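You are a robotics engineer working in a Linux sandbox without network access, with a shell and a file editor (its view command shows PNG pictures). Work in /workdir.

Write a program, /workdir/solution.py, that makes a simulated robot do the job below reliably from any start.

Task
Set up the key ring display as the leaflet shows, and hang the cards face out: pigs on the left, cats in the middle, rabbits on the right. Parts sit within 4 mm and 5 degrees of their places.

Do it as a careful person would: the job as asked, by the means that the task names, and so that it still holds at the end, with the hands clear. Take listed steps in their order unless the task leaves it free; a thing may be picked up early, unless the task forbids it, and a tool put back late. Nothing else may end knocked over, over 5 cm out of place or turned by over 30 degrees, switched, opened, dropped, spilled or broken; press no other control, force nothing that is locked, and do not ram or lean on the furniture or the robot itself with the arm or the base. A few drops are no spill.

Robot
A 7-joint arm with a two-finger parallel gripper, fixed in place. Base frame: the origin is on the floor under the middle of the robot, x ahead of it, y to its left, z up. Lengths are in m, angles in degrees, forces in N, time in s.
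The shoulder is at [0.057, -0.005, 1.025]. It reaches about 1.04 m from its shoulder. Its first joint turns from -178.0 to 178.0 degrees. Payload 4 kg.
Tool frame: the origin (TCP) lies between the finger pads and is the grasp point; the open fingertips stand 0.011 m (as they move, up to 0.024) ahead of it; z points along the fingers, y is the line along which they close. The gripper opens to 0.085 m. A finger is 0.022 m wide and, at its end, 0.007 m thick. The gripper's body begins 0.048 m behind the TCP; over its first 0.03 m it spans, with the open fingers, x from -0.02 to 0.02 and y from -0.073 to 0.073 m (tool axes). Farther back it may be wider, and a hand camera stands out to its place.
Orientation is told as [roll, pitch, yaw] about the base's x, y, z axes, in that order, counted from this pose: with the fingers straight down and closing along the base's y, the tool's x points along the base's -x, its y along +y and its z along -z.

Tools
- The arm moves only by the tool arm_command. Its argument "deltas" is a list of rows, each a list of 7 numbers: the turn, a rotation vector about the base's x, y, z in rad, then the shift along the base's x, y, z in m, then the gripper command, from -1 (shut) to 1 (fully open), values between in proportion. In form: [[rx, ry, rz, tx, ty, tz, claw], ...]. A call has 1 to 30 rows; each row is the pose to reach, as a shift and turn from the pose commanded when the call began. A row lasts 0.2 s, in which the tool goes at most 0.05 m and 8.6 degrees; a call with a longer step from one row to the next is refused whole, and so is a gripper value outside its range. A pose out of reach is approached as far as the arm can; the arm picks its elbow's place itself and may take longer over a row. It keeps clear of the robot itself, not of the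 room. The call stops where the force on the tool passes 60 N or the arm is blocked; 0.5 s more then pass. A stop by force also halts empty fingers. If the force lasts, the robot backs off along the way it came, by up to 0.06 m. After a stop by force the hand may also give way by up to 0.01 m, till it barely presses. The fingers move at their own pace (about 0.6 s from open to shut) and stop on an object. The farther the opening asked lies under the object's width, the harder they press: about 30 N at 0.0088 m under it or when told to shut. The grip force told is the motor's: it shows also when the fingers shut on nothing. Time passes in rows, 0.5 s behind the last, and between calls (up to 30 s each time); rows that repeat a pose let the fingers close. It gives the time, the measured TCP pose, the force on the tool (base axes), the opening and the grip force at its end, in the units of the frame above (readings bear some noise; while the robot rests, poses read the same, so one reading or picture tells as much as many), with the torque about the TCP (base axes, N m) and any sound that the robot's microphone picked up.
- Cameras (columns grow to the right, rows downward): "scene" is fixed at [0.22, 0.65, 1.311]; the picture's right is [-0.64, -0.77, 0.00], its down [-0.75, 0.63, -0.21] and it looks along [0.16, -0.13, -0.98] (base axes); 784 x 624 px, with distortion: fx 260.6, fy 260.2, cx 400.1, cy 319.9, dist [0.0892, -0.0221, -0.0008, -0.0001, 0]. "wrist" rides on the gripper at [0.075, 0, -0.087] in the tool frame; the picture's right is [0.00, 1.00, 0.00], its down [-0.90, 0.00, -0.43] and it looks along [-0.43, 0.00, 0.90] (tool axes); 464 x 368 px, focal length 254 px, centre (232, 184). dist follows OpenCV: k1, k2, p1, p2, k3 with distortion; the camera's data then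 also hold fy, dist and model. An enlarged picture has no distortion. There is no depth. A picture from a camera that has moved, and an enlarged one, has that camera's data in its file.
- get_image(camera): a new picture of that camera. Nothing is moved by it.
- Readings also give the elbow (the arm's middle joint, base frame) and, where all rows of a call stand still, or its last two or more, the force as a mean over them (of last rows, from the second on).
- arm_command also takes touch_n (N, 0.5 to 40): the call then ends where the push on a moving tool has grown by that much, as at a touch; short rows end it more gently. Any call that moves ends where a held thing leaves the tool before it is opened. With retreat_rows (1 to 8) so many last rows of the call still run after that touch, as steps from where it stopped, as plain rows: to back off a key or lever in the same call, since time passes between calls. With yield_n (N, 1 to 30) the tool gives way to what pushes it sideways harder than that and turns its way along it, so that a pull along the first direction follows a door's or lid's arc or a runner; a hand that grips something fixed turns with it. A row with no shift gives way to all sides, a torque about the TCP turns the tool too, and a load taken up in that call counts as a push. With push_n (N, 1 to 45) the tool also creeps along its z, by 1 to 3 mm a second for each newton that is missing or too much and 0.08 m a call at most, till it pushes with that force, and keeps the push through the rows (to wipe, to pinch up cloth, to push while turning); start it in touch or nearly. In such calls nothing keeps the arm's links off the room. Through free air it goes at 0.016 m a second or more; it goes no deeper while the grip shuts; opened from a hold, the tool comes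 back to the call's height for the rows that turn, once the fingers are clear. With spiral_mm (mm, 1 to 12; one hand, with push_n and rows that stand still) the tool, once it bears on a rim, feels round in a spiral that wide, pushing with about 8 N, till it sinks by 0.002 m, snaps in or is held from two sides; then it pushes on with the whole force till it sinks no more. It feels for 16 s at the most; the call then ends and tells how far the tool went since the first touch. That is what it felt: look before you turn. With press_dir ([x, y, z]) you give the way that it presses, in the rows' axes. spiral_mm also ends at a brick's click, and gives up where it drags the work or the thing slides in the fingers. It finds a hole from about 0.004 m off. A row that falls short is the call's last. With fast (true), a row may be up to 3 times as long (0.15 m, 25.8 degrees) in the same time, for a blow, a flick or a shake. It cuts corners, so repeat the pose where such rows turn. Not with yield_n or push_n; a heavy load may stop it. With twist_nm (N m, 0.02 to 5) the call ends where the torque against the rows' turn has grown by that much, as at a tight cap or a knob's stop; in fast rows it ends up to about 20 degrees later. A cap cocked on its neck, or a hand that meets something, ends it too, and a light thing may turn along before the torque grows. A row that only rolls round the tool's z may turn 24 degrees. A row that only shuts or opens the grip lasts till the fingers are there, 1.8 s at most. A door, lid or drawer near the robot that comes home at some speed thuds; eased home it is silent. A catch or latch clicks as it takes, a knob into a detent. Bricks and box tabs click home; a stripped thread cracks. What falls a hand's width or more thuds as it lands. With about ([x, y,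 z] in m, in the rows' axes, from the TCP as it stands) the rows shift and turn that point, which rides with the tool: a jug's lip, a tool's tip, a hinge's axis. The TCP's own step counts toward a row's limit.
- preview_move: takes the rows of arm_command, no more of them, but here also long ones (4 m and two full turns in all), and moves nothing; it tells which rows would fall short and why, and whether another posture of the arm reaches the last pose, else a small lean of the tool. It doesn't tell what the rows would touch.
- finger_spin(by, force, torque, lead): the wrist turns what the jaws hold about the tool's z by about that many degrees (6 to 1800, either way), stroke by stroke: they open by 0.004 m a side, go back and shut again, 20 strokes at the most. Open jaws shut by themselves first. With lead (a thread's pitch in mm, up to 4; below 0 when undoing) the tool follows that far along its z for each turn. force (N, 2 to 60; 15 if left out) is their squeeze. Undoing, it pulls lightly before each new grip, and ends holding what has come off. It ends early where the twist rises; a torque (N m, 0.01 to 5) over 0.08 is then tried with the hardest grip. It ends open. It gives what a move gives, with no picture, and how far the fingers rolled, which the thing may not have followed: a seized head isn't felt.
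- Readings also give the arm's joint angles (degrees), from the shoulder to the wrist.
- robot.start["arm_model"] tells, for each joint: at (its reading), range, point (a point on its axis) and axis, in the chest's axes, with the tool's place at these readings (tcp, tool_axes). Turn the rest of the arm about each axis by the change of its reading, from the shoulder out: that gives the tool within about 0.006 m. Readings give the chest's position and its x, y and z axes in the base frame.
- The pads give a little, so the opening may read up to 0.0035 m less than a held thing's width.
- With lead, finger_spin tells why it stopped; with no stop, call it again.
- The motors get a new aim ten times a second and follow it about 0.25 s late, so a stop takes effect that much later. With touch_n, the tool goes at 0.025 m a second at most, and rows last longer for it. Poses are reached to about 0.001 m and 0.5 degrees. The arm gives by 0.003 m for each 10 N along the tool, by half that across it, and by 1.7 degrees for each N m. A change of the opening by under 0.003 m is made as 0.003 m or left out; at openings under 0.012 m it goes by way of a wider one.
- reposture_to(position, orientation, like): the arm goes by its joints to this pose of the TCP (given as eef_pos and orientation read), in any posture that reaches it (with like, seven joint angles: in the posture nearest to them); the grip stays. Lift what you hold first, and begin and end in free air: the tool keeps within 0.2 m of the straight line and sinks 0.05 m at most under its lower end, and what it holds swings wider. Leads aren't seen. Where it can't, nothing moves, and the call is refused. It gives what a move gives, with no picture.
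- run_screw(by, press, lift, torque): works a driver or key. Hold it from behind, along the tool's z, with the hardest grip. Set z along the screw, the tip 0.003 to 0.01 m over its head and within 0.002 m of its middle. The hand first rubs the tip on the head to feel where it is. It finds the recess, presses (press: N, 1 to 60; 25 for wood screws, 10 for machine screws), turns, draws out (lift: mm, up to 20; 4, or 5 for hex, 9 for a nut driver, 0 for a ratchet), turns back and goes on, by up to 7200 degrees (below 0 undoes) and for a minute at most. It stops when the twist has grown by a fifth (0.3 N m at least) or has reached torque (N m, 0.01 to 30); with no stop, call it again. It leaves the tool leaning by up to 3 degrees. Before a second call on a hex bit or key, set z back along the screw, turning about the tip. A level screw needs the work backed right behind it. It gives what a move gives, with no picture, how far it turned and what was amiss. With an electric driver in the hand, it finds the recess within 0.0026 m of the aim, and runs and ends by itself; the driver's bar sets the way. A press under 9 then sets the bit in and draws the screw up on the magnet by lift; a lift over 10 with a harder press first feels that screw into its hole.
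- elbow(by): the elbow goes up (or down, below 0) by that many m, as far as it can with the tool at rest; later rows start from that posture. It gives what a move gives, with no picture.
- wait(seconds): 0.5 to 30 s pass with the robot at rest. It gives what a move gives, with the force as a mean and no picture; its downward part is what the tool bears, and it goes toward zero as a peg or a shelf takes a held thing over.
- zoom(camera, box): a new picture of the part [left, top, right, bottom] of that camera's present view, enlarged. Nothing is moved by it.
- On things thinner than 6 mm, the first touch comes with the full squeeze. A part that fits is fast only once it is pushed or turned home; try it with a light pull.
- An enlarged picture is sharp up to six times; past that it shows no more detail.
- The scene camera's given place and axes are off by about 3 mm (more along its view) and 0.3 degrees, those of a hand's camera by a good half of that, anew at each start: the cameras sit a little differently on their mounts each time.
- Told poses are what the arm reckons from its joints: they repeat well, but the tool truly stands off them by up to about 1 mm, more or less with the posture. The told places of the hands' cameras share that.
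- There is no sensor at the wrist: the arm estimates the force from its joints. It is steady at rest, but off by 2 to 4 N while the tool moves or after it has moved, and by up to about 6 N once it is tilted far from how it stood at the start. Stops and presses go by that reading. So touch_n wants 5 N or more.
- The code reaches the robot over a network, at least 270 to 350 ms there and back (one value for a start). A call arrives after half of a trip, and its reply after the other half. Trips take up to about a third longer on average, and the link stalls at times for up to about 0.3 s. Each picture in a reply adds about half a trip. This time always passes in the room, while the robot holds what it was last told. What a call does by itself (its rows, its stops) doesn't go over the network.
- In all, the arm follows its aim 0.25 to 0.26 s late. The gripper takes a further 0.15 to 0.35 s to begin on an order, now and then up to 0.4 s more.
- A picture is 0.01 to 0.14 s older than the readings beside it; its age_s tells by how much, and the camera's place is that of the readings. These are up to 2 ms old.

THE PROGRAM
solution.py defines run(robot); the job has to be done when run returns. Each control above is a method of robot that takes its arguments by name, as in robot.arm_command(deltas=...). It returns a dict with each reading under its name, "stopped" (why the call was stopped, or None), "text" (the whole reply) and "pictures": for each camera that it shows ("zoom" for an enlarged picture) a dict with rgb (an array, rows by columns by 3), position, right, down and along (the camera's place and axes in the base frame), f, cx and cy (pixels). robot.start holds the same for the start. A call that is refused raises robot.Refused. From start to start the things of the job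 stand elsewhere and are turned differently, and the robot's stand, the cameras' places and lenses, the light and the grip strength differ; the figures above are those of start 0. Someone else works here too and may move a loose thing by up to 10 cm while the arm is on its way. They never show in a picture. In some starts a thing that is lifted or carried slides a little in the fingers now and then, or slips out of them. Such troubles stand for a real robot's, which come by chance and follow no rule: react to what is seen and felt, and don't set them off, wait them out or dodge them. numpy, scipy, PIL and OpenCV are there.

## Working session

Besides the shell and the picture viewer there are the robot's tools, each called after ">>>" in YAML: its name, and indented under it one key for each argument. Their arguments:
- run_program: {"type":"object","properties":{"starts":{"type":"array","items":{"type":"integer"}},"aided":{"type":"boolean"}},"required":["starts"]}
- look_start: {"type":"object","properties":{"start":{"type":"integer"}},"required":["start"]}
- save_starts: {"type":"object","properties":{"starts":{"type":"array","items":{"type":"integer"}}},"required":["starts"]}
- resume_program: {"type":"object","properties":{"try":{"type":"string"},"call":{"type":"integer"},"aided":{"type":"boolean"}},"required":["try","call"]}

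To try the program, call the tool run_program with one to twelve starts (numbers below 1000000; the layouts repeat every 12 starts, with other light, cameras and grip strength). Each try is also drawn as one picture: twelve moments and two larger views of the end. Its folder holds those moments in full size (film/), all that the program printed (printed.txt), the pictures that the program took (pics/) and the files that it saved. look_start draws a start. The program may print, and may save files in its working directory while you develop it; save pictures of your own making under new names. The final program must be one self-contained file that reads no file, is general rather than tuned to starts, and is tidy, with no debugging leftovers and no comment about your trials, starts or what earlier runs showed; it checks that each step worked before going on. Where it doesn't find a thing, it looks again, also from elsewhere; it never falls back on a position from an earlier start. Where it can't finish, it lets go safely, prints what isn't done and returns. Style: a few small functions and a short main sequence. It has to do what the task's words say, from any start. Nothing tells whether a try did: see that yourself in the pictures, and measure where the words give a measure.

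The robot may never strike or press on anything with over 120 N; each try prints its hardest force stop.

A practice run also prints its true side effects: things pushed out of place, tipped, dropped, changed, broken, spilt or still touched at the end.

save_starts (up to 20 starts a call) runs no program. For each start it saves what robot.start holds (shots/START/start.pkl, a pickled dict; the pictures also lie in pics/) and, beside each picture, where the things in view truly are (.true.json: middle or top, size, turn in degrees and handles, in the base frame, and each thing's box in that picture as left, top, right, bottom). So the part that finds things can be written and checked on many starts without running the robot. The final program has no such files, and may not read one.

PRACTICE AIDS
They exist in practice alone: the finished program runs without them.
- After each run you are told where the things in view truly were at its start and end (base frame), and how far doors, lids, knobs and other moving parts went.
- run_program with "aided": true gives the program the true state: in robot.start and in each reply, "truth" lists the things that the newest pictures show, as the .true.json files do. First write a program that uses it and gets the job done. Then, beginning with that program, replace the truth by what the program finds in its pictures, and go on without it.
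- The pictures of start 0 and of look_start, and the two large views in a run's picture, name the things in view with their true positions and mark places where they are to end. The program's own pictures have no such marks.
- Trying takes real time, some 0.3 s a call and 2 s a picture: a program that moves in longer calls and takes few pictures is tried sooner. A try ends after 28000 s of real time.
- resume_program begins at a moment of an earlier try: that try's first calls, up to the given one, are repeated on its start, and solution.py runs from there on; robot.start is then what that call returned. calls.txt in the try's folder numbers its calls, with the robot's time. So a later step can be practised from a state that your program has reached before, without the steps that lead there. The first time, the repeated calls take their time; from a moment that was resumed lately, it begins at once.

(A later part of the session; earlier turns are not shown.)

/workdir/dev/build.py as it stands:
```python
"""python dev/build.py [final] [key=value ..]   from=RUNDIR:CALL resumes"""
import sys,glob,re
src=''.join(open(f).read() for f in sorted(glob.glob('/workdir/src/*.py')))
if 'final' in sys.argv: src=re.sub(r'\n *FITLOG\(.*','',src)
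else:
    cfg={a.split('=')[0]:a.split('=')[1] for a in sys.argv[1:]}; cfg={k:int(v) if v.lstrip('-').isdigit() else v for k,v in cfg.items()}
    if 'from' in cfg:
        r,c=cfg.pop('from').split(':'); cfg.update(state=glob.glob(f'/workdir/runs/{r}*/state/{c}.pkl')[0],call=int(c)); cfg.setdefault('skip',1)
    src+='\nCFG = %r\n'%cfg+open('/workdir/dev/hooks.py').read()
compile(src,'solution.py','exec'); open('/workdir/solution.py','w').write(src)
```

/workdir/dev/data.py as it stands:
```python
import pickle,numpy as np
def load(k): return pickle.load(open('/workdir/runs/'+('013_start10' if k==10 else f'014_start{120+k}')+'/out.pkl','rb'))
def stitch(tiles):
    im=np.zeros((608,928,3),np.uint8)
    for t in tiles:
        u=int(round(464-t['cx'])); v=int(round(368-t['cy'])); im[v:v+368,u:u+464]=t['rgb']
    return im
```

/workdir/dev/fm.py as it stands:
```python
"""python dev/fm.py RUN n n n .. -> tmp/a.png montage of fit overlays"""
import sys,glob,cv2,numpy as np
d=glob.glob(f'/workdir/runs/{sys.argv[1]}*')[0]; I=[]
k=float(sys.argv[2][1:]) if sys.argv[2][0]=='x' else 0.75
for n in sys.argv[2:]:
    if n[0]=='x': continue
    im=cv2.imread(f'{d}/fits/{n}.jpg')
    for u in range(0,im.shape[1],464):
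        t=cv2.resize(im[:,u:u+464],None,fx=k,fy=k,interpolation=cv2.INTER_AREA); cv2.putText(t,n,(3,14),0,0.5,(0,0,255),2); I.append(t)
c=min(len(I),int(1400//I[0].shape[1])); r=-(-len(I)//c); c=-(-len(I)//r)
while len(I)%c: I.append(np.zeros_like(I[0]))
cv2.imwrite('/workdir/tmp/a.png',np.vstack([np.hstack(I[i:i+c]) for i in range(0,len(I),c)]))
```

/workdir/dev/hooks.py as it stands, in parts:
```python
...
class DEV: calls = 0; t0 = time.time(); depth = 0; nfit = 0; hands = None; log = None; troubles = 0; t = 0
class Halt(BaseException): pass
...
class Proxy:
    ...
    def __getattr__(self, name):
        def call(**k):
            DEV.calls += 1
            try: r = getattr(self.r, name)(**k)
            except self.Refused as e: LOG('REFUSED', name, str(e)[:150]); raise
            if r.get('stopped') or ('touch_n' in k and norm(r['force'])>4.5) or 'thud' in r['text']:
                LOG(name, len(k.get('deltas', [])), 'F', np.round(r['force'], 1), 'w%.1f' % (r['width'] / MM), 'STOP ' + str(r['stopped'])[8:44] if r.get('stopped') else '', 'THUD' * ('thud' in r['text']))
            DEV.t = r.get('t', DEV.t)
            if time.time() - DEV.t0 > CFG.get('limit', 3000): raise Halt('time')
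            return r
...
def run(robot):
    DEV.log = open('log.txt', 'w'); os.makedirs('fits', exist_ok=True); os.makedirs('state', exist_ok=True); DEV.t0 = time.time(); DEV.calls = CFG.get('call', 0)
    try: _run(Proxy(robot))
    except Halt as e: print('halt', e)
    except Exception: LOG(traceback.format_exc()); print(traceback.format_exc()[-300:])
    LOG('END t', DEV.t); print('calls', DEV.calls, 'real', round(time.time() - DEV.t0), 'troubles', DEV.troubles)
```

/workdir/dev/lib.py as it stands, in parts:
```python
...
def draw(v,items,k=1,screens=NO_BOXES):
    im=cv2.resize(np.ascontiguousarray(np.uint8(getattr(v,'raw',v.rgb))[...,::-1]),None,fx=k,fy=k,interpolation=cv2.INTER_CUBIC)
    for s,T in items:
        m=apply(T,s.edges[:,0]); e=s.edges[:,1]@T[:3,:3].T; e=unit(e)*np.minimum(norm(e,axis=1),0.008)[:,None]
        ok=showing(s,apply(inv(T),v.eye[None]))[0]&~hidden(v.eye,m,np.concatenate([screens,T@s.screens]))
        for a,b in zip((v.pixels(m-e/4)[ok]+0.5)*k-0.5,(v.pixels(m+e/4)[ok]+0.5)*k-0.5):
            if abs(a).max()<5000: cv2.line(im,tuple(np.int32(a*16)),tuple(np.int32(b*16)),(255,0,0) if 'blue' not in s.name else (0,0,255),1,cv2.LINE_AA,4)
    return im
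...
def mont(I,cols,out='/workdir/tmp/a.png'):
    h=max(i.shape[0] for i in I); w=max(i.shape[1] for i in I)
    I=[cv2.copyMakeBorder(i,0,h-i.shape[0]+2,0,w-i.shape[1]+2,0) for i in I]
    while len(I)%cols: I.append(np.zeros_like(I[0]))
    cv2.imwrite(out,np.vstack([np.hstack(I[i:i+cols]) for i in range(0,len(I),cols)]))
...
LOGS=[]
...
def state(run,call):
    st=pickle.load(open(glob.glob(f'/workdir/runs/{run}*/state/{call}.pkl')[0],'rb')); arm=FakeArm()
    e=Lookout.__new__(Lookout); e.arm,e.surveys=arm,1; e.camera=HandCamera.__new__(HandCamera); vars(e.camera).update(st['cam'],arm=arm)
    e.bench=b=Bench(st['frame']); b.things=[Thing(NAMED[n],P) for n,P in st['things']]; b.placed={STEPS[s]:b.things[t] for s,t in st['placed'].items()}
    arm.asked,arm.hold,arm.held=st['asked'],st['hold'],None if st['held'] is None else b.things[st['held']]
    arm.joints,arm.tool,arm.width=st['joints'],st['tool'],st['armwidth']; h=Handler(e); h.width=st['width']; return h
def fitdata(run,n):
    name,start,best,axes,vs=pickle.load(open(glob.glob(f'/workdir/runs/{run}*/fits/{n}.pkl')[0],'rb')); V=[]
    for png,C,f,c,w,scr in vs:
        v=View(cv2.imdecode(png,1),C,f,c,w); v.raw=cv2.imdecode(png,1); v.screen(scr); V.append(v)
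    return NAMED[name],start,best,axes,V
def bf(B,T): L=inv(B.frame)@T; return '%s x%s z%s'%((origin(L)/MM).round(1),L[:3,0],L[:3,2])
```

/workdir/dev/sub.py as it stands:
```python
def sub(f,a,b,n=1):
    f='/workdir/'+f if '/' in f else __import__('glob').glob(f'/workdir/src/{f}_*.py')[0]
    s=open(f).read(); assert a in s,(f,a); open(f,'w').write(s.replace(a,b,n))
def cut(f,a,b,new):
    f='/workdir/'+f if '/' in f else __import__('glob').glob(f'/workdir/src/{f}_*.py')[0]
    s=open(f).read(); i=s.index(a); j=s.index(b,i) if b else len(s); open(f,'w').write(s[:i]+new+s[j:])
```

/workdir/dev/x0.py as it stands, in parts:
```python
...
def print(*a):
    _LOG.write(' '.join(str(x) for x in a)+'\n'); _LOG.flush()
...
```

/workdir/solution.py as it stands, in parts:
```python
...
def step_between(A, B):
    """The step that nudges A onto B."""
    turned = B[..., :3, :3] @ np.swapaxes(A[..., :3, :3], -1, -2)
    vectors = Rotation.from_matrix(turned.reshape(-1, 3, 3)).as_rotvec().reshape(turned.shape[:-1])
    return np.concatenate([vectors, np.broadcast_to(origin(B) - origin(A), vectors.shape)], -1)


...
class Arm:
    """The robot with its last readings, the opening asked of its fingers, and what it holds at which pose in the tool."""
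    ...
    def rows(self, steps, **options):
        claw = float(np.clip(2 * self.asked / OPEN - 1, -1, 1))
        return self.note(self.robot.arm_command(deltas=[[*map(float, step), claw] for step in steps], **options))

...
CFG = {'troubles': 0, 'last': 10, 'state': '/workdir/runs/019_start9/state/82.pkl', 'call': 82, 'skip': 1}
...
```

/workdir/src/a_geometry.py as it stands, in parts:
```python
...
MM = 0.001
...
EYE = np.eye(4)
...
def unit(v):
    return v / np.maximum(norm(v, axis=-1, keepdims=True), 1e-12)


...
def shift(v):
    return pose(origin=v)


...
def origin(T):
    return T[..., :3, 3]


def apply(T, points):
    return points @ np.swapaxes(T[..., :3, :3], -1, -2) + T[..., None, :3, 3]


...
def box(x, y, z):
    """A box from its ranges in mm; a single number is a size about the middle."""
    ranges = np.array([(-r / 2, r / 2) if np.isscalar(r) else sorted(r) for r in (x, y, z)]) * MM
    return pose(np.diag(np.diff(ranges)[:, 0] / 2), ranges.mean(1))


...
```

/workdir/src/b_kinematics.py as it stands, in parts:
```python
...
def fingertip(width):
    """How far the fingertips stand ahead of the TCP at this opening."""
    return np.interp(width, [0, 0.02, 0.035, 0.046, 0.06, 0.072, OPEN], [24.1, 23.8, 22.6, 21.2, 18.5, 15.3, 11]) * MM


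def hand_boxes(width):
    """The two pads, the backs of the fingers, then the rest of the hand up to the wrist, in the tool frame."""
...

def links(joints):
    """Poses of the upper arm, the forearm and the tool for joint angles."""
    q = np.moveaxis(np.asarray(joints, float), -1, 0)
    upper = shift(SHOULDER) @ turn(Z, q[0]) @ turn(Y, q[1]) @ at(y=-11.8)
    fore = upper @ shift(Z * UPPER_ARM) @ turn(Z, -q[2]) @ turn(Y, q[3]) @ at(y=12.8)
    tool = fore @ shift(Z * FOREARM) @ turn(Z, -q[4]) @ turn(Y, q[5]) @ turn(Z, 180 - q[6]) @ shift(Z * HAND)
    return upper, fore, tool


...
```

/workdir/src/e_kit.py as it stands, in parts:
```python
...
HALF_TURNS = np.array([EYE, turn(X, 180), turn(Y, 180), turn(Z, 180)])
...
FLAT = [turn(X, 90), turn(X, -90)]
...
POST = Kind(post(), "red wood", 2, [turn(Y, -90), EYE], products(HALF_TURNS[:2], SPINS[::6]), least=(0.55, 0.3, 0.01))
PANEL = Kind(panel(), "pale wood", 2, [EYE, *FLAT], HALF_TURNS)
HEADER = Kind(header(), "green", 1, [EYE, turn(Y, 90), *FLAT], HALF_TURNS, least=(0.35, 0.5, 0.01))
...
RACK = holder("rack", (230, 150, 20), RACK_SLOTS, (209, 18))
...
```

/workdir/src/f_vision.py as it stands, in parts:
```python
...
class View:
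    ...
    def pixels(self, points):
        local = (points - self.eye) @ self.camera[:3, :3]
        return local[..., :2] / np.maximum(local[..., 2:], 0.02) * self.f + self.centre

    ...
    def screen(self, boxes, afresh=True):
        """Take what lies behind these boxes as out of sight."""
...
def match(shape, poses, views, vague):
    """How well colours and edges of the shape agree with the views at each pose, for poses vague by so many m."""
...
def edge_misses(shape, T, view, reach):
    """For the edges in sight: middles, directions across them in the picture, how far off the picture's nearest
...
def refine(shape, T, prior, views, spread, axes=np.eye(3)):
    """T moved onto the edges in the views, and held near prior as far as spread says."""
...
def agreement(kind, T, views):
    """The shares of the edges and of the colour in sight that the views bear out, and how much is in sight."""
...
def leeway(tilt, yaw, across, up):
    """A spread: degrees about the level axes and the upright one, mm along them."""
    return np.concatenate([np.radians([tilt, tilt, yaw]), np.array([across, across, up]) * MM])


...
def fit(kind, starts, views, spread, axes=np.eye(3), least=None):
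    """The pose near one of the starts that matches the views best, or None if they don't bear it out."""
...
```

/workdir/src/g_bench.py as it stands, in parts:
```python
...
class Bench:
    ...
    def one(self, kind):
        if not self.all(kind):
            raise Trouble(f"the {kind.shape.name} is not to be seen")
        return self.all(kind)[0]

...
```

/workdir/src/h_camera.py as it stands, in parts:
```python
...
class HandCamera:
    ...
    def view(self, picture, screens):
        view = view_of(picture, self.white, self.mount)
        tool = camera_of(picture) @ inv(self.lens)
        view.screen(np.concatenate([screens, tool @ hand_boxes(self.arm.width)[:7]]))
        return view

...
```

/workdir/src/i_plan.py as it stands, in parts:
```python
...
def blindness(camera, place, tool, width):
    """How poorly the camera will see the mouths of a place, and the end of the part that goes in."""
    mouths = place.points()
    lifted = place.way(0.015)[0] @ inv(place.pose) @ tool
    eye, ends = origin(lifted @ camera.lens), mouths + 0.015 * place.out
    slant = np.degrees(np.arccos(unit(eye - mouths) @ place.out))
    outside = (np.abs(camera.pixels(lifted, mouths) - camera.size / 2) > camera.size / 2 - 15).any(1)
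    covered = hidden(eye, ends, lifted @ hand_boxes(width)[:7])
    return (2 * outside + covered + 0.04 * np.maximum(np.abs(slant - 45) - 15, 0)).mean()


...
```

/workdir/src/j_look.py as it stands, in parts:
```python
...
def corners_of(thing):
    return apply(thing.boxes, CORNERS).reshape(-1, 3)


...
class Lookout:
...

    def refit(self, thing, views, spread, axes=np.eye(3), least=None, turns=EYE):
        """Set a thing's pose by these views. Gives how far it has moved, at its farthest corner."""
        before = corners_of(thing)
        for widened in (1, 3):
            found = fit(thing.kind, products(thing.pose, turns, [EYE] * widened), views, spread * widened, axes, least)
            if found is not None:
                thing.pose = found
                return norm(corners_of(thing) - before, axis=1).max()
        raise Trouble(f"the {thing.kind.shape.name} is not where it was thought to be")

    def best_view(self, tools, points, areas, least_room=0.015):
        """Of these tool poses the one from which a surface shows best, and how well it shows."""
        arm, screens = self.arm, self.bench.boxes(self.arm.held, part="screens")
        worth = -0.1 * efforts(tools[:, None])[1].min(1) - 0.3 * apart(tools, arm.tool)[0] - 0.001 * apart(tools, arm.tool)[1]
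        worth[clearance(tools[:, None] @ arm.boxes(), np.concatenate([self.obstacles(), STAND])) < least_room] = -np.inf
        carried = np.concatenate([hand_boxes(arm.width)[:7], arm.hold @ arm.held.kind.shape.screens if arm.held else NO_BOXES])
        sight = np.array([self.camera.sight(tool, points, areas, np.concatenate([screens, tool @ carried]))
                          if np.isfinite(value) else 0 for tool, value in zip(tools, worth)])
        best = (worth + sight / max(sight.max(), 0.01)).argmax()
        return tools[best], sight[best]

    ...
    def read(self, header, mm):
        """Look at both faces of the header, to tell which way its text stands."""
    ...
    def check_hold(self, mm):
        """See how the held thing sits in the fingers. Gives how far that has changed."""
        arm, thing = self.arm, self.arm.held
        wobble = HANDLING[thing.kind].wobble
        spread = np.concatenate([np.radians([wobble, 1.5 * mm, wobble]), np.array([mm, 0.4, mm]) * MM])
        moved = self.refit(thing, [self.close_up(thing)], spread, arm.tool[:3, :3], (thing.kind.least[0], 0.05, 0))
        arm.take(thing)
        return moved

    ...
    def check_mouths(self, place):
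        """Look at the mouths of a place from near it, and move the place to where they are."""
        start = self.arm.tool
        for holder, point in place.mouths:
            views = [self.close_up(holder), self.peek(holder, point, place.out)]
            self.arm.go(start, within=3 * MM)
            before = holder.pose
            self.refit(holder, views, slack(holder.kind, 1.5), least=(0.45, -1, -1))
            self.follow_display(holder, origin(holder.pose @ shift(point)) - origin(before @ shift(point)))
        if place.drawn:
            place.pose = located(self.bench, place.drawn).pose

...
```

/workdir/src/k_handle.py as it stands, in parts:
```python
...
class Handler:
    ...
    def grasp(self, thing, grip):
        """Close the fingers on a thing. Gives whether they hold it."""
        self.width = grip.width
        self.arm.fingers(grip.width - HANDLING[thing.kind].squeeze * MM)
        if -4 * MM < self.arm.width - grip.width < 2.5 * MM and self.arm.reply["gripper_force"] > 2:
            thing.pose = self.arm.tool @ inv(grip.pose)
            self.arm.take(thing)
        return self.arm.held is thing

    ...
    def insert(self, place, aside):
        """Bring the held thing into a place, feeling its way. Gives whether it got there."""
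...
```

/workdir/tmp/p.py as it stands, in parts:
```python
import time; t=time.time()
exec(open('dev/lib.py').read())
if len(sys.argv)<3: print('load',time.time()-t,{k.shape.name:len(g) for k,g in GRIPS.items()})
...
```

```bash
cd /workdir; export OMP_NUM_THREADS=1; cat > tmp/t.py <<'E'
exec(open('dev/lib.py').read())
I=[]
k,s,b,ax,V=fitdata('019',7); v=V[1]
I.append(cv2.resize(v.raw[100:250,150:400,::-1],None,fx=2.4,fy=2.4,interpolation=cv2.INTER_CUBIC))
k,s,b,ax,V=fitdata('019',2); v=V[0]
I.append(cv2.resize(v.raw[215:365,230:430,::-1],None,fx=2.4,fy=2.4,interpolation=cv2.INTER_CUBIC))
mont(I,2)
for r,n in (('019',2),('019',4),('019',11),('019',5),('019',12),('019',10)):
    k,s,b,ax,V=fitdata(r,n); v=V[0]; T=b.copy()
    if n in (2,4,11): T=shift(unit(v.eye-origin(T))*(0.764-T[2,3]))@T
    mid,across,off,share,st,L=edge_misses(k.shape,T,v,0.7*MM); loc=apply(inv(T),mid)/MM
    out={}
    for m,a,o,w,p in zip(loc,across,off,st,mid):
        for ax_,val in ((0,m[0]),(1,m[1])):
            if round(abs(val),1) in (15,8.2,57.5,140,125.7,94.3,28.1,28.2,3.1,3.2,125.6,94.4) :
                d=(v.pixels(p+T[:3,ax_]*MM)-v.pixels(p))@a
                if abs(d)>0.7 and w>0.5: out.setdefault(('xy'[ax_],round(val,1),round(m[0] if ax_ and n!=2 else 0)),[]).append(o/d)
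    print(n,k.shape.name,[(q,round(float(np.median(e)),2),len(e)) for q,e in sorted(out.items())])
E
python tmp/t.py | sed 's/np.float64//g'
```

```text
2 plinth [(('x', (94.4), 0), -1.14, 3), (('x', (125.6), 0), -1.48, 3), (('x', (140.0), 0), -0.45, 6), (('y', (-57.5), 0), 0.68, 11), (('y', (-3.1), 0), 0.04, 3), (('y', (28.1), 0), -0.33, 3), (('y', (57.5), 0), -0.61, 12)]
4 post [(('y', (-15.0), 15), 0.22, 18), (('y', (-8.2), 15), 0.1, 18), (('y', (8.2), 15), -0.12, 18), (('y', (15.0), 15), -0.17, 18)]
11 post [(('y', (-15.0), 15), 0.21, 18), (('y', (-8.2), 15), 0.15, 18), (('y', (8.2), 15), -0.06, 18), (('y', (15.0), 15), -0.24, 18)]
5 post [(('y', (-15.0), 15), 0.04, 10), (('y', (-8.2), 15), -0.04, 10), (('y', (8.2), 15), -0.01, 10), (('y', (15.0), 15), 0.01, 10)]
12 post [(('y', (-15.0), 15), 0.03, 10), (('y', (-8.2), 15), -0.09, 10), (('y', (8.2), 15), 0.01, 10), (('y', (15.0), 15), -0.03, 10)]
10 post [(('y', (-15.0), 15), 0.02, 19), (('y', (-8.2), 15), 0.11, 18), (('y', (8.2), 15), -0.46, 18), (('y', (15.0), 15), 0.05, 19)]
```

View /workdir/tmp/a.png

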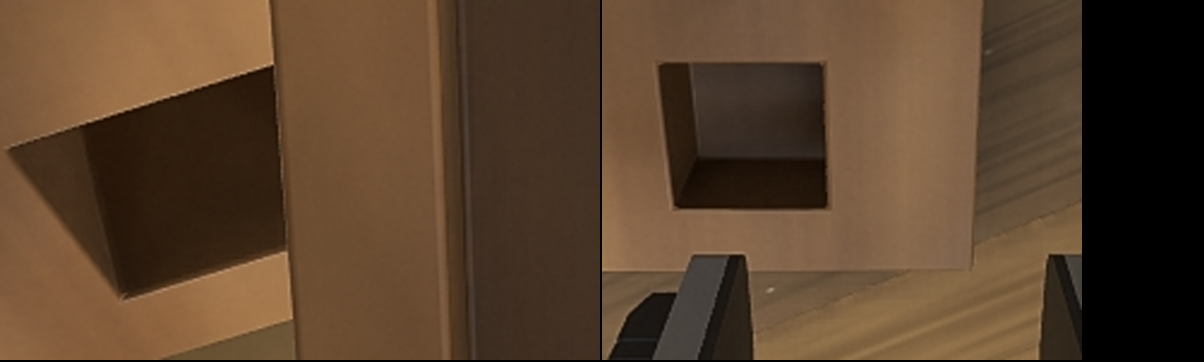

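```bash
cd /workdir; cat > tmp/e1.py <<'E'
import sys; sys.path.insert(0,'dev')
from sub import *
sub('j','axes=np.eye(3), least=None, turns=EYE):','axes=np.eye(3), colour=0.1, turns=EYE):')
sub('j','        before = corners_of(thing)\n','        before, least = corners_of(thing), (thing.kind.least[0], colour, -1)\n')
sub('j',', (thing.kind.least[0], 0.05, 0))',', 0.03)')
sub('j',', least=(0.45, -1, -1))',', colour=-1)')
E
python tmp/e1.py; python dev/build.py troubles=0 last=10 from=019:82
```

```text
(no output)
```

>>> resume_program:
  try: "019_start9"
  call: 82

```text
start 9: the program ran to its end; ended at 214 s after 27 calls; force stops 0; side effects: none; picture: runs/021_start9/film.png
truly, at the start (base frame, m): display plinth middle [0.262, 0.524, 0.764], turned -161.0 degrees; grooved post middle [-0.046, 0.659, 0.764], turned -48.0 degrees; grooved post middle [0.001, 0.705, 0.764], turned -48.0 degrees; peg panel middle [0.133, 0.841, 0.797], turned -45.0 degrees; dark wooden peg middle [0.349, 0.348, 0.78], turned -45.0 degrees; pig key ring card middle [0.618, 0.462, 0.744], turned 114.0 degrees; dark wooden peg middle [0.388, 0.309, 0.78], turned -45.0 degrees; cat key ring card middle [0.583, 0.344, 0.792], turned -45.0 degrees; dark wooden peg middle [0.426, 0.27, 0.78], turned -45.0 degrees; rabbit key ring card middle [0.476, 0.54, 0.756], turned 62.0 degrees; peg panel middle [0.094, 0.803, 0.797], turned -45.0 degrees; dark wooden peg middle [0.311, 0.31, 0.78], turned -45.0 degrees; pig key ring card middle [0.533, 0.295, 0.792], turned -45.0 degrees; dark wooden peg middle [0.349, 0.271, 0.78], turned -45.0 degrees; cat key ring card middle [0.421, 0.409, 0.792], turned -45.0 degrees; dark wooden peg middle [0.388, 0.232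, 0.78], turned -45.0 degrees
truly, at the end (base frame, m): display plinth middle [0.272, 0.566, 0.764], turned -47.0 degrees; grooved post middle [0.206, 0.655, 0.866], turned -47.0 degrees; grooved post middle [0.101, 0.503, 0.86], turned -45.0 degrees; peg panel middle [0.133, 0.841, 0.797], turned -45.0 degrees; dark wooden peg middle [0.349, 0.348, 0.78], turned -45.0 degrees; pig key ring card middle [0.618, 0.462, 0.744], turned 114.0 degrees; dark wooden peg middle [0.388, 0.309, 0.78], turned -45.0 degrees; cat key ring card middle [0.583, 0.344, 0.792], turned -45.0 degrees; dark wooden peg middle [0.426, 0.27, 0.78], turned -45.0 degrees; rabbit key ring card middle [0.476, 0.54, 0.756], turned 62.0 degrees; peg panel middle [0.094, 0.803, 0.797], turned -45.0 degrees; dark wooden peg middle [0.311, 0.31, 0.78], turned -45.0 degrees; pig key ring card middle [0.533, 0.295, 0.792], turned -45.0 degrees; dark wooden peg middle [0.349, 0.271, 0.78], turned -45.0 degrees; cat key ring card middle [0.421, 0.409, 0.792], turned -45.0 degrees; dark wooden peg middle [0.388, 0.232, 0.78], turned -45.0 degrees
Trouble: the post is not where it was thought to be
halt troubles
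calls 109 real 38 troubles 1
```

```bash
cd /workdir; tail -n +10 runs/021*/log.txt | cut -c1-170
```

```text
100 26s arm_command 5 F [-0.4 2.7 1] w30.0 STOP in row 5: the force on the tool chan 
100 26s insert [0 0 0] -> True left 3.4 
103 29s fit#4 post ok [0.83 0.57 0.17] deg [0.1 0.1 0] mm [-0.2 0.6 0]
103 30s pick post[-76 -130 114] x[1 0 0] z[0 0 1] grip30@[2 0 87] z[0.3 0 -1] x[-1 0 -0.3] 
109 38s fit#5 post FAIL [0.84 0.05 0.12] deg [0.1 0.4 -0.3] mm [0.3 -2.2 -3]
109 38s fit#6 post FAIL [0.88 0.05 0.12] deg [-0.3 0.1 -0.2] mm [1.2 -3.2 -3.4]
109 38s TROUBLE Trouble('the post is not where it was thought to be') ['carry_out', 'bring', 'pick', 'refit']
109 38s END t 213.2
```

```bash
cd /workdir; python dev/fm.py 021 x1 4 5 6
```

```text
(no output)
```

View /workdir/tmp/a.png

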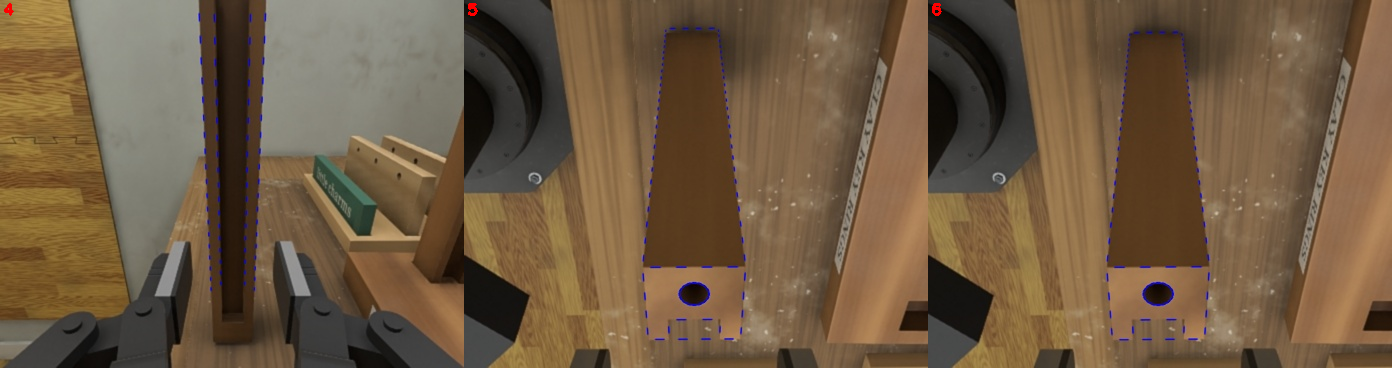

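```bash
cd /workdir; cat > tmp/e1.py <<'E'
import sys; sys.path.insert(0,'dev')
from sub import *
sub('b','def links(joints):','''def hand_screens(width):
    """The parts of the hand that hide things from its camera."""
    w, tip = width / 2 / MM, fingertip(width) / MM
    knuckles = [box(39, (s * (0.8 * w + 2), s * (w + 35)), (-60, tip - 38)) for s in (-1, 1)]
    return np.concatenate([hand_boxes(width)[:4], knuckles, [box(39, 124, (-100, -48))]])


def links(joints):''')
sub('h','hand_boxes(self.arm.width)[:7]','hand_screens(self.arm.width)')
sub('i','hand_boxes(width)[:7]','hand_screens(width)')
sub('j','hand_boxes(arm.width)[:7]','hand_screens(arm.width)')
sub('j','axes=np.eye(3), colour=0.1, turns=EYE):','axes=np.eye(3), turns=EYE):')
sub('j','(thing.kind.least[0], colour, -1)','(thing.kind.least[0], thing.kind.least[1] - 0.38, -1)')
sub('j',', 0.03)\n        arm.take',')\n        arm.take')
sub('j',', colour=-1)',')')
sub('e','[EYE, *FLAT], HALF_TURNS)','[EYE, *FLAT], HALF_TURNS, least=(0.45, 0.35, 0.01))')
E
python tmp/e1.py; python dev/build.py troubles=1 last=10 from=021:103
```

```text
(no output)
```

>>> resume_program:
  try: "021_start9"
  call: 103

```text
start 9: the program ran to its end; ended at 476 s after 161 calls; force stops 0; side effects: none; picture: runs/022_start9/film.png
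truly, at the start (base frame, m): display plinth middle [0.262, 0.524, 0.764], turned -161.0 degrees; grooved post middle [-0.046, 0.659, 0.764], turned -48.0 degrees; grooved post middle [0.001, 0.705, 0.764], turned -48.0 degrees; peg panel middle [0.133, 0.841, 0.797], turned -45.0 degrees; dark wooden peg middle [0.349, 0.348, 0.78], turned -45.0 degrees; pig key ring card middle [0.618, 0.462, 0.744], turned 114.0 degrees; dark wooden peg middle [0.388, 0.309, 0.78], turned -45.0 degrees; cat key ring card middle [0.583, 0.344, 0.792], turned -45.0 degrees; dark wooden peg middle [0.426, 0.27, 0.78], turned -45.0 degrees; rabbit key ring card middle [0.476, 0.54, 0.756], turned 62.0 degrees; peg panel middle [0.094, 0.803, 0.797], turned -45.0 degrees; dark wooden peg middle [0.311, 0.31, 0.78], turned -45.0 degrees; pig key ring card middle [0.533, 0.295, 0.792], turned -45.0 degrees; dark wooden peg middle [0.349, 0.271, 0.78], turned -45.0 degrees; cat key ring card middle [0.421, 0.409, 0.792], turned -45.0 degrees; dark wooden peg middle [0.388, 0.232, 0.78], turned -45.0 degrees
truly, at the end (base frame, m): display plinth middle [0.272, 0.566, 0.764], turned -47.0 degrees; grooved post middle [0.206, 0.655, 0.866], turned -48.0 degrees; grooved post middle [0.357, 0.494, 0.866], turned 133.0 degrees; peg panel middle [0.281, 0.574, 0.905], turned -47.0 degrees; dark wooden peg middle [0.349, 0.348, 0.78], turned -45.0 degrees; pig key ring card middle [0.618, 0.462, 0.744], turned 114.0 degrees; dark wooden peg middle [0.388, 0.309, 0.78], turned -45.0 degrees; cat key ring card middle [0.583, 0.344, 0.792], turned -45.0 degrees; dark wooden peg middle [0.427, 0.27, 0.78], turned -45.0 degrees; rabbit key ring card middle [0.476, 0.54, 0.756], turned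 62.0 degrees; peg panel middle [0.282, 0.574, 0.821], turned -47.0 degrees; dark wooden peg middle [0.311, 0.31, 0.78], turned -45.0 degrees; pig key ring card middle [0.533, 0.295, 0.792], turned -45.0 degrees; dark wooden peg middle [0.349, 0.271, 0.78], turned -45.0 degrees; cat key ring card middle [0.421, 0.409, 0.792], turned -45.0 degrees; dark wooden peg middle [0.388, 0.232, 0.78], turned -45.0 degrees
Trouble: the arm found no way
Trouble: the arm found no way
halt troubles
calls 264 real 220 troubles 2
```

```bash
cd /workdir; cat runs/022*/log.txt | cut -c1-170
```

```text
103 0s carry_out step2 post
103 0s pick post[-76 -130 114] x[1 0 0] z[0 0 1] grip30@[2 0 87] z[0.3 0 -1] x[-1 0 -0.3] 
108 8s fit#1 post ok [0.89 0 0.12] deg [-0.4 0 -0.2] mm [3.8 -5.4 -2.7]
110 9s fit#2 post ok [0.87 0.04 0.25] deg [0 0 -0.1] mm [0.1 -0.1 -0.2]
115 13s grasp -> True w30.0 g32
117 15s fit#3 post ok [0.91 0.07 0.13] deg [-0.2 -0.4 0.1] mm [-0.8 -0.2 0.5]
117 15s put step2 post[110 46 117] x[-1 0 0] z[0 0 1] 
120 21s fit#4 post ok [0.86 0.07 0.13] deg [0 0.2 0] mm [0.7 0.4 0.1]
124 25s fit#5 plinth ok [0.94 0.88 0.28] deg [0.2 0.2 -0.1] mm [0.7 1.6 -0.9]
127 26s fit#6 post ok [0.84 0.07 0.13] deg [0 0 -0.1] mm [-0.3 -0.2 -0.2]
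133 34s arm_command 6 F [-1.9 -1.2 3.9] w30.0 
133 34s insert [0 0 0] -> True left 1.6 
136 38s fit#7 post ok [0.85 0.05 0.11] deg [0.4 -0.1 0] mm [0.2 0.2 -0.4]
136 38s carry_out step3 panel
136 38s pick panel[-295 73 49] x[1 0 0] z[0 0 1] grip15@[-17 0 22] z[-0.3 0 -0.9] x[-0.9 0 0.3] 
140 45s fit#8 panel ok [0.81 1 0.09] deg [-0.3 -0.4 -0.2] mm [0.3 -0.1 -0.2]
143 48s fit#9 panel ok [0.77 1 0.16] deg [-0.1 0 -0.1] mm [0 0.1 0]
148 54s grasp -> True w15.1 g33
150 59s fit#10 panel ok [0.92 0.74 0.04] deg [-0.1 0.2 -0.3] mm [-0.4 -0.4 -0.4]
150 59s put step3 panel[-1 50 73] x[1 0 0] z[0 0 1] 
153 64s fit#11 panel ok [0.89 0.86 0.04] deg [0.1 0.5 0.2] mm [0.5 0.4 0.4]
157 70s fit#12 post ok [0.67 0.64 0.05] deg [0.2 0.3 0.1] mm [0.1 -2 -1.1]
161 78s fit#13 post ok [0.83 0.72 0.05] deg [-0.1 0 0.4] mm [0.1 -2.8 -0.3]
163 80s fit#14 panel ok [0.89 0.86 0.04] deg [-0.1 0 0] mm [-0.9 -0.2 0]
170 109s insert [0 0 0] -> True left -0.5 
173 114s fit#15 panel ok [0.98 1 0.07] deg [0 -0.1 0] mm [-0.4 -0.3 0.1]
173 114s carry_out step4 panel
173 115s pick panel[-295 129 49] x[1 0 0] z[0 0 1] grip15@[27 0 23] z[-0.5 0 -0.9] x[-0.9 0 0.5] 
177 118s fit#16 panel ok [0.87 1 0.1] deg [-0.2 0.6 -2.6] mm [6.7 0.7 -0.1]
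177 118s pick panel[-291 134 49] x[1 0 0] z[0 0 1] grip15@[27 0 23] z[-0.5 0 -0.9] x[-0.9 0 0.5] 
180 121s fit#17 panel ok [0.83 1 0.09] deg [0 -0.2 0] mm [-0.3 0 -0.2]
182 122s fit#18 panel ok [0.83 1 0.16] deg [-0.1 0 0] mm [0 0 0]
187 129s grasp -> True w14.9 g38
189 133s fit#19 panel ok [0.87 0.74 0.05] deg [-0.1 -1 -0.2] mm [0.2 -0.5 -0.5]
189 133s put step4 panel[1 48 157] x[1 0 0] z[0 0 1] 
192 136s fit#20 panel ok [0.96 1 0.05] deg [0.2 0.9 0.1] mm [0.3 0.4 -0.4]
196 140s fit#21 post ok [0.82 0.19 0.08] deg [0 -0.2 -0.8] mm [0.3 -0.6 -0.8]
200 145s fit#22 post ok [0.7 0.79 0.05] deg [-0.5 0 0.1] mm [-0.6 -0.4 -0.3]
203 147s fit#23 panel ok [0.96 0.87 0.05] deg [-0.1 0 0] mm [0.1 -0.2 -0.2]
209 160s insert [0 0 0] -> True left 1.2 
212 163s fit#24 panel ok [0.98 1 0.06] deg [0 0.1 -0.1] mm [0.4 0.4 0]
212 163s carry_out step5 header
212 163s inspect header[-295 18 33] x[1 0 0] z[0 0 1]
219 171s fit#25 header ok [0.85 0.79 0.39] deg [-1.3 -0.8 173.9] mm [7.6 13.3 0.7]
219 172s pick header[-299 33 33] x[-1 0.1 0] z[0 0 1] grip15@[3 0 7] z[0.5 0 -0.9] x[0.9 0 0.5] 
222 176s fit#26 header ok [0.94 1 0.1] deg [-0.5 -0.4 -0.1] mm [-1.4 1.7 -0.6]
226 178s fit#27 header ok [0.91 1 0.18] deg [-0.1 0 0] mm [-0.1 0.1 0.1]
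231 183s grasp -> True w15.1 g31
233 185s fit#28 header ok [0.56 1 0.07] deg [0 -9.6 -0.1] mm [-4.1 -0.2 3.2]
233 186s put rest header[-75 -130 26] x[-1 0 0] z[0 0 1] 
236 191s fit#29 header ok [0.53 1 0.07] deg [0.2 0.3 -0.2] mm [-0.3 0.2 2.3]
240 194s fit#30 header ok [0.44 1 0.07] deg [0 -1 0] mm [-0.3 0.1 0.4]
244 200s arm_command 4 F [-2 5.9 31.5] w15.1 
244 200s insert [0 0 0] -> True left -0.2 
247 203s fit#31 header ok [0.93 1 0.1] deg [0.3 0 -0.7] mm [-0.5 -2 -0.2]
247 203s inspect header[-74 -132 26] x[-1 0 0] z[0 0 1]
249 207s TROUBLE Trouble('the arm found no way') ['carry_out', 'bring', 'inspect', 'read', 'visit', 'travel']
249 207s look_over
264 220s TROUBLE Trouble('the arm found no way') ['lo', 'look_over', 'survey', 'visit', 'travel']
264 220s END t 474.0
```

```bash
cd /workdir; python dev/fm.py 022 8 10 16 25 26 28 29 31
```

```text
(no output)
```

View /workdir/tmp/a.png

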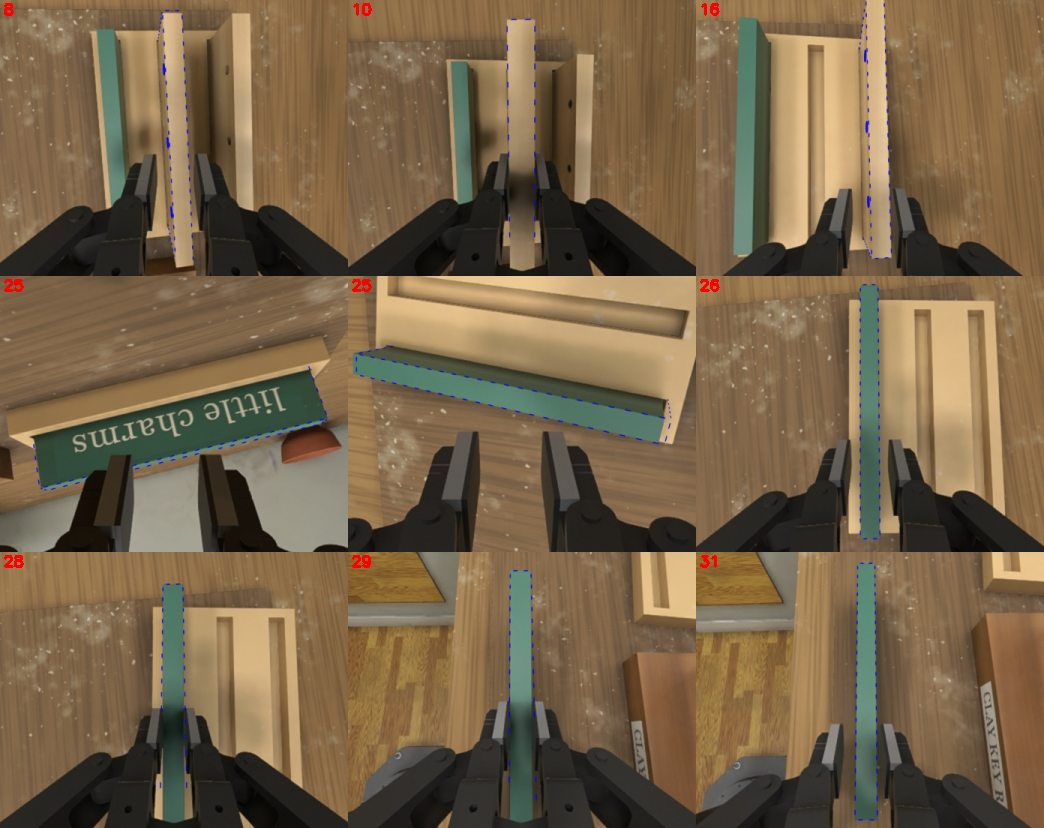

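```bash
cd /workdir; export OMP_NUM_THREADS=1; cat > tmp/t.py <<'E'
exec(open('dev/lib.py').read())
h=state('022',136); B=h.bench; R=B.one(RACK).pose
for n in (8,9,10,16,18,19,26,28):
    k,s,b,ax,V=fitdata('022',n); v=V[-1]; v.screen(np.concatenate([v.scr[-7:],b@k.shape.screens]))
    P=fit(RACK,[R]*3,[v],leeway(0.1,3,6,1),least=(0,-1,-1)); R=P; print(n,bf(B,P),LOGS[-1][1])
I=[]
for n in (28,10):
    k,s,b,ax,V=fitdata('022',n); v=V[0]
    print([match(k.shape,np.array([s,b]),V,g*MM) for g in (0.5,1,2)],agreement(k,s,V),agreement(k,refine(k.shape,s,s,V,leeway(1,1,1,1)),V))
    for T in (s,):
        im=draw(v,[(k.shape,T)],2); m=cv2.resize(np.uint8(np.isfinite(v.depth)&(v.depth<0.13)),None,fx=2,fy=2,interpolation=0)
        cv2.drawContours(im,cv2.findContours(m,cv2.RETR_LIST,cv2.CHAIN_APPROX_NONE)[0],-1,(0,255,255),1); I.append(im[340:,260:660])
mont(I,2)
E
python tmp/t.py
```

```text
Traceback (most recent call last):
  File "/workdir/tmp/t.py", line 4, in <module>
    k,s,b,ax,V=fitdata('022',n); v=V[-1]; v.screen(np.concatenate([v.scr[-7:],b@k.shape.screens]))
                                                                   ^^^^^
AttributeError: 'View' object has no attribute 'scr'
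```

```bash
cd /workdir; export OMP_NUM_THREADS=1; sed -i 's/v.screen(scr); V.append(v)/v.screen(scr); v.scr=scr; V.append(v)/' dev/lib.py; python tmp/t.py
```

```text
8 [-292.2   73.4    1.4] x[ 1.  0. -0.] z[ 0. -0.  1.] [0.64 0.08 0.58]
9 [-292.7   73.6    0.9] x[ 1.  0. -0.] z[ 0. -0.  1.] [0.63 0.   0.5 ]
10 [-292.6   78.8    1.5] x[ 1.   -0.04 -0.  ] z[ 0. -0.  1.] [0.53 0.   0.4 ]
16 [-292.4   78.9    1.4] x[ 1.   -0.04 -0.  ] z[ 0. -0.  1.] [0.58 0.62 0.67]
18 [-292.5   78.5    1.1] x[ 1.   -0.04 -0.  ] z[ 0. -0.  1.] [0.6  0.59 0.58]
19 [-294.1   87.7    1.2] x[ 0.99 -0.11 -0.  ] z[ 0. -0.  1.] [0.6  0.46 0.56]
26 [-294.7   87.5   -0.4] x[ 0.99 -0.11 -0.  ] z[0. 0. 1.] [0.86 0.6  0.73]
28 [-295.1   87.7   -0.5] x[ 0.99 -0.11  0.  ] z[-0.  0.  1.] [0.86 0.69 0.39]
[array([0.37, 0.56]), array([0.53, 0.7 ]), array([0.65, 0.74])] [0.17 0.89 0.07] [0.48 0.89 0.07]
[array([0.3 , 0.48]), array([0.4, 0.5]), array([0.44, 0.47])] [0.26 0.73 0.04] [0.92 0.74 0.04]
```

```bash
cd /workdir; cat > tmp/e1.py <<'E'
import sys; sys.path.insert(0,'dev')
from sub import *
sub('dev/hooks.py',"            DEV.t = r.get('t', DEV.t)\n","""            if name != 'zoom':
                print(DEV.calls, name[:3], len(k.get('deltas', [])), 'dt%.1f' % (r['t'] - DEV.t), (np.array(k['deltas'][-1][3:6]) / MM).round(1) if 'deltas' in k else '', (np.array(r['eef_pos']) / MM).round(1), np.round(r['orientation'], 1), 'q', np.round(r['joint angles']).astype(int), 'F', np.round(r['force'], 1), 'w%.1f' % (r['width'] / MM), r['stopped'] or '', file=DEV.log2, flush=True)
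                if CFG.get('film', 0) and DEV.calls >= CFG['film']: self.r.get_image(camera='wrist')
            DEV.t = r.get('t', DEV.t)
            if DEV.calls >= CFG.get('until', 1e9): raise Halt('until')
""")
sub('dev/hooks.py',"DEV.log = open('log.txt', 'w');","DEV.log, DEV.log2 = open('log.txt', 'w'), open('moves.txt', 'w');")
E
python tmp/e1.py; python dev/build.py troubles=0 from=022:173 until=190 film=182
```

```text
(no output)
```

>>> resume_program:
  try: "022_start9"
  call: 173

```text
start 9: the program ran to its end; ended at 352 s after 24 calls; force stops 0; side effects: none; picture: runs/023_start9/film.png
truly, at the start (base frame, m): display plinth middle [0.262, 0.524, 0.764], turned -161.0 degrees; grooved post middle [-0.046, 0.659, 0.764], turned -48.0 degrees; grooved post middle [0.001, 0.705, 0.764], turned -48.0 degrees; peg panel middle [0.133, 0.841, 0.797], turned -45.0 degrees; dark wooden peg middle [0.349, 0.348, 0.78], turned -45.0 degrees; pig key ring card middle [0.618, 0.462, 0.744], turned 114.0 degrees; dark wooden peg middle [0.388, 0.309, 0.78], turned -45.0 degrees; cat key ring card middle [0.583, 0.344, 0.792], turned -45.0 degrees; dark wooden peg middle [0.426, 0.27, 0.78], turned -45.0 degrees; rabbit key ring card middle [0.476, 0.54, 0.756], turned 62.0 degrees; peg panel middle [0.094, 0.803, 0.797], turned -45.0 degrees; dark wooden peg middle [0.311, 0.31, 0.78], turned -45.0 degrees; pig key ring card middle [0.533, 0.295, 0.792], turned -45.0 degrees; dark wooden peg middle [0.349, 0.271, 0.78], turned -45.0 degrees; cat key ring card middle [0.421, 0.409, 0.792], turned -45.0 degrees; dark wooden peg middle [0.388, 0.232, 0.78], turned -45.0 degrees
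truly, at the end (base frame, m): display plinth middle [0.272, 0.566, 0.764], turned -47.0 degrees; grooved post middle [0.206, 0.655, 0.866], turned -47.0 degrees; grooved post middle [0.357, 0.494, 0.866], turned 133.0 degrees; peg panel middle [0.121, 0.814, 0.776], turned -54.0 degrees; dark wooden peg middle [0.349, 0.348, 0.78], turned -45.0 degrees; pig key ring card middle [0.618, 0.462, 0.744], turned 114.0 degrees; dark wooden peg middle [0.388, 0.309, 0.78], turned -45.0 degrees; cat key ring card middle [0.583, 0.344, 0.792], turned -45.0 degrees; dark wooden peg middle [0.427, 0.27, 0.78], turned -45.0 degrees; rabbit key ring card middle [0.476, 0.54, 0.756], turned 62.0 degrees; peg panel middle [0.282, 0.574, 0.821], turned -47.0 degrees; dark wooden peg middle [0.311, 0.31, 0.78], turned -45.0 degrees; pig key ring card middle [0.533, 0.295, 0.792], turned -45.0 degrees; dark wooden peg middle [0.349, 0.271, 0.78], turned -45.0 degrees; cat key ring card middle [0.421, 0.409, 0.792], turned -45.0 degrees; dark wooden peg middle [0.388, 0.232, 0.78], turned -45.0 degrees
halt until
calls 190 real 20 troubles 0
```

```bash
cd /workdir; cat runs/023*/moves.txt | tr -s ' ' | cut -c1-190; ls runs/023*/pics/*wrist.png
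```

```text
174 arm 4 dt327.1 [0. 0. 0.] [290.8 563.9 930. ] [ -0.2 19.3 -47. ] q [ 57 42 -2 69 -19 65 82] F [-0.9 0.4 -0.8] w22.4 
175 rep 0 dt2.0 [ 255.2 706.2 1016.7] [ 14.5 27.2 -40. ] q [ 66 46 0 51 -24 63 78] F [ 0.1 -1.3 -0.9] w22.4 
176 rep 0 dt1.7 [174.3 781.3 899.2] [ 8.6 29.7 -45. ] q [ 73 60 -1 44 -25 56 69] F [0.8 0. 1.4] w22.4 
178 arm 4 dt2.3 [0. 0. 0.] [174.4 781.3 900.3] [ 8.1 29.9 -45.2] q [ 73 60 -1 43 -25 57 69] F [ 1. -0.1 0.6] w22.4 
179 rep 0 dt1.1 [179.5 780.3 899.6] [ 7.6 30.1 -48.2] q [ 73 59 0 45 -25 55 67] F [ 0. -0.4 0.6] w22.4 
181 arm 2 dt1.8 [-10.1 19.2 -36.2] [169. 799.6 863.3] [ 7.6 30.1 -48.1] q [ 74 64 0 41 -25 54 66] F [-0.2 -0.7 1.8] w22.4 
183 arm 1 dt1.6 [ 0.5 -0. 0.1] [169.9 799.6 863.4] [ 8.2 29.9 -47.8] q [ 74 64 0 41 -25 54 66] F [-0.6 -0.8 1.9] w22.4 
184 arm 1 dt1.5 [-0.4 -0. 0. ] [169.1 799.3 863.5] [ 7.6 30.1 -48.1] q [ 74 64 0 41 -25 54 66] F [ 0. -0.7 1.1] w22.4 
185 arm 1 dt1.5 [ 0.4 0.3 -0.1] [169.1 799.4 863.7] [ 7.7 30.1 -48.1] q [ 74 64 0 41 -25 54 66] F [ 0. -0.8 1.1] w22.4 
186 arm 8 dt2.9 [ -6.1 13. -24.3] [163.4 812.6 838.7] [ 7.6 30.1 -48.1] q [ 75 68 0 37 -25 54 66] F [-0.1 -0.9 2.2] w22.4 
187 arm 4 dt2.6 [0. 0. 0.] [163. 812. 839.] [ 7.4 30. -47.9] q [ 75 68 0 36 -25 54 66] F [-1.8 -2.3 2.1] w14.9 
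188 arm 7 dt2.7 [ 0.2 0.1 54.4] [163.3 812.8 893.3] [ 7.7 30.1 -48.1] q [ 75 65 0 33 -23 60 62] F [ 0.2 -0.8 -1. ] w15.9 
190 rep 0 dt2.4 [163.7 812.5 893.5] [ 7.7 30.1 -48.1] q [ 75 65 0 33 -23 60 62] F [ 0.9 -1.4 -0.6] w5.1 the held thing left the tool; the commanded pose is now the measured one
runs/023_start9/pics/223_wrist.png
runs/023_start9/pics/225_wrist.png
runs/023_start9/pics/227_wrist.png
runs/023_start9/pics/229_wrist.png
runs/023_start9/pics/231_wrist.png
runs/023_start9/pics/234_wrist.png
runs/023_start9/pics/237_wrist.png
```

```bash
cd /workdir; python - <<'E'
import cv2,numpy as np
I=[cv2.resize(cv2.imread(f'runs/023_start9/pics/{n}_wrist.png'),None,fx=0.75,fy=0.75,interpolation=cv2.INTER_AREA) for n in (229,231,234,237)]
cv2.imwrite('tmp/a.png',np.hstack(I))
E
tail -4 runs/023*/log.txt; tail -12 runs/023*/calls.txt
```

```text
189 19s fit#5 panel ok [0.56 0.68 0.07] deg [1.6 29.4 2.4] mm [-13.7 3.1 24]
189 19s put rest panel[-75 -130 42] x[1 0 0] z[0 0 1] 
190 20s reposture_to 0 F [0.9 -1.4 -0.6] w5.1 STOP thing left the tool; the commanded 
190 20s END t 351.2
186 339.4 s get_image
187 340.6 s arm_command
188 340.9 s get_image
189 343.5 s arm_command
190 343.9 s get_image
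191 346.1 s arm_command
192 346.4 s get_image
193 348.8 s arm_command
194 349.1 s get_image
195 349.6 s zoom
196 351.2 s reposture_to
197 351.6 s get_image
```

View /workdir/tmp/a.png

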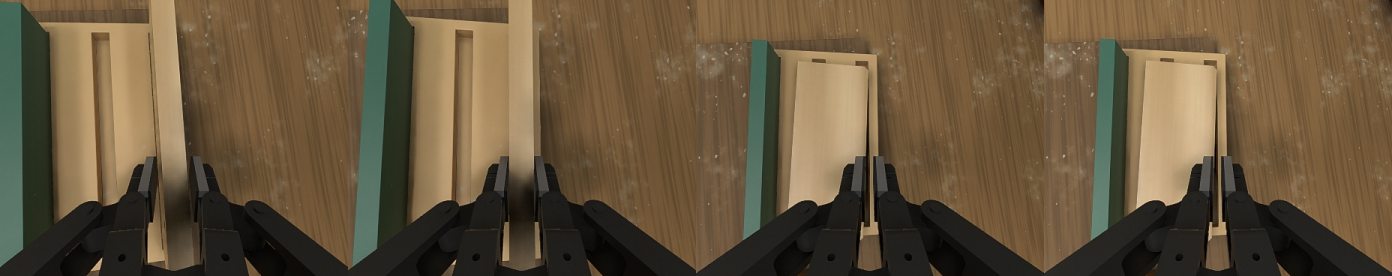

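```bash
cd /workdir; export OMP_NUM_THREADS=1; sed -i '/^for n in (8,9/,+2d' tmp/t.py; python tmp/t.py
```

```text
[array([0.37, 0.56]), array([0.53, 0.7 ]), array([0.65, 0.74])] [0.17 0.89 0.07] [0.48 0.89 0.07]
[array([0.3 , 0.48]), array([0.4, 0.5]), array([0.44, 0.47])] [0.26 0.73 0.04] [0.92 0.74 0.04]
```

View /workdir/tmp/a.png

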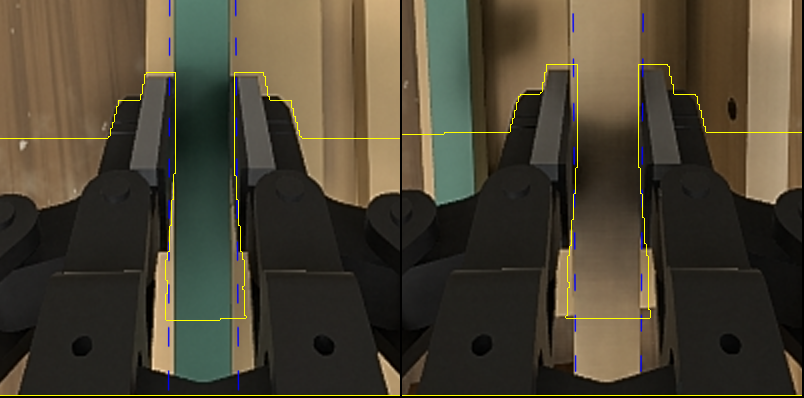

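```bash
cd /workdir; cat src/a_*.py src/b_*.py src/c_*.py > solution.py; cat >> solution.py <<'E'
import pickle
def run(robot):
    arm=Arm(robot); out=[]
    def do(tag,steps,**k):
        a=arm.tool; q=arm.joints; t=arm.reply['t']; arm.rows(np.array(steps,float),**k); out.append((tag,np.array(steps[-1]),step_between(a,arm.tool),arm.joints-q,arm.reply['t']-t))
    arm.asked=arm.width
    do('up',[[0,0,0,0,0,0.02],[0,0,0,0,0,0.04]])
    for i in range(3): do('zero',[[0]*6])
    for i in range(6): do('x',[[0,0,0,0.0002,0,0]])
    for i in range(6): do('-x',[[0,0,0,-0.0002,0,0]])
    for i in range(5): do('rz',[[0,0,0.002,0,0,0]])
    for i in range(5): do('-rz',[[0,0,-0.002,0,0,0]])
    for s in (1,-1,1,-1):
        do('z8',[[0,0,0,0,0,-s*0.001*(k+1)] for k in range(8)],**({'touch_n':6} if s>0 else {}))
    for s in (1,-1):
        do('x10',[[0,0,0,s*0.01,0,0]]); do('y10',[[0,0,0,0,s*0.01,0]])
    for s in (1,-1):
        do('x10h',[[0,0,0,s*0.01,0,0]]*3); do('y10h',[[0,0,0,0,s*0.01,0]]*3)
    pickle.dump(out,open('out.pkl','wb'))
E
```

```text
(no output)
```

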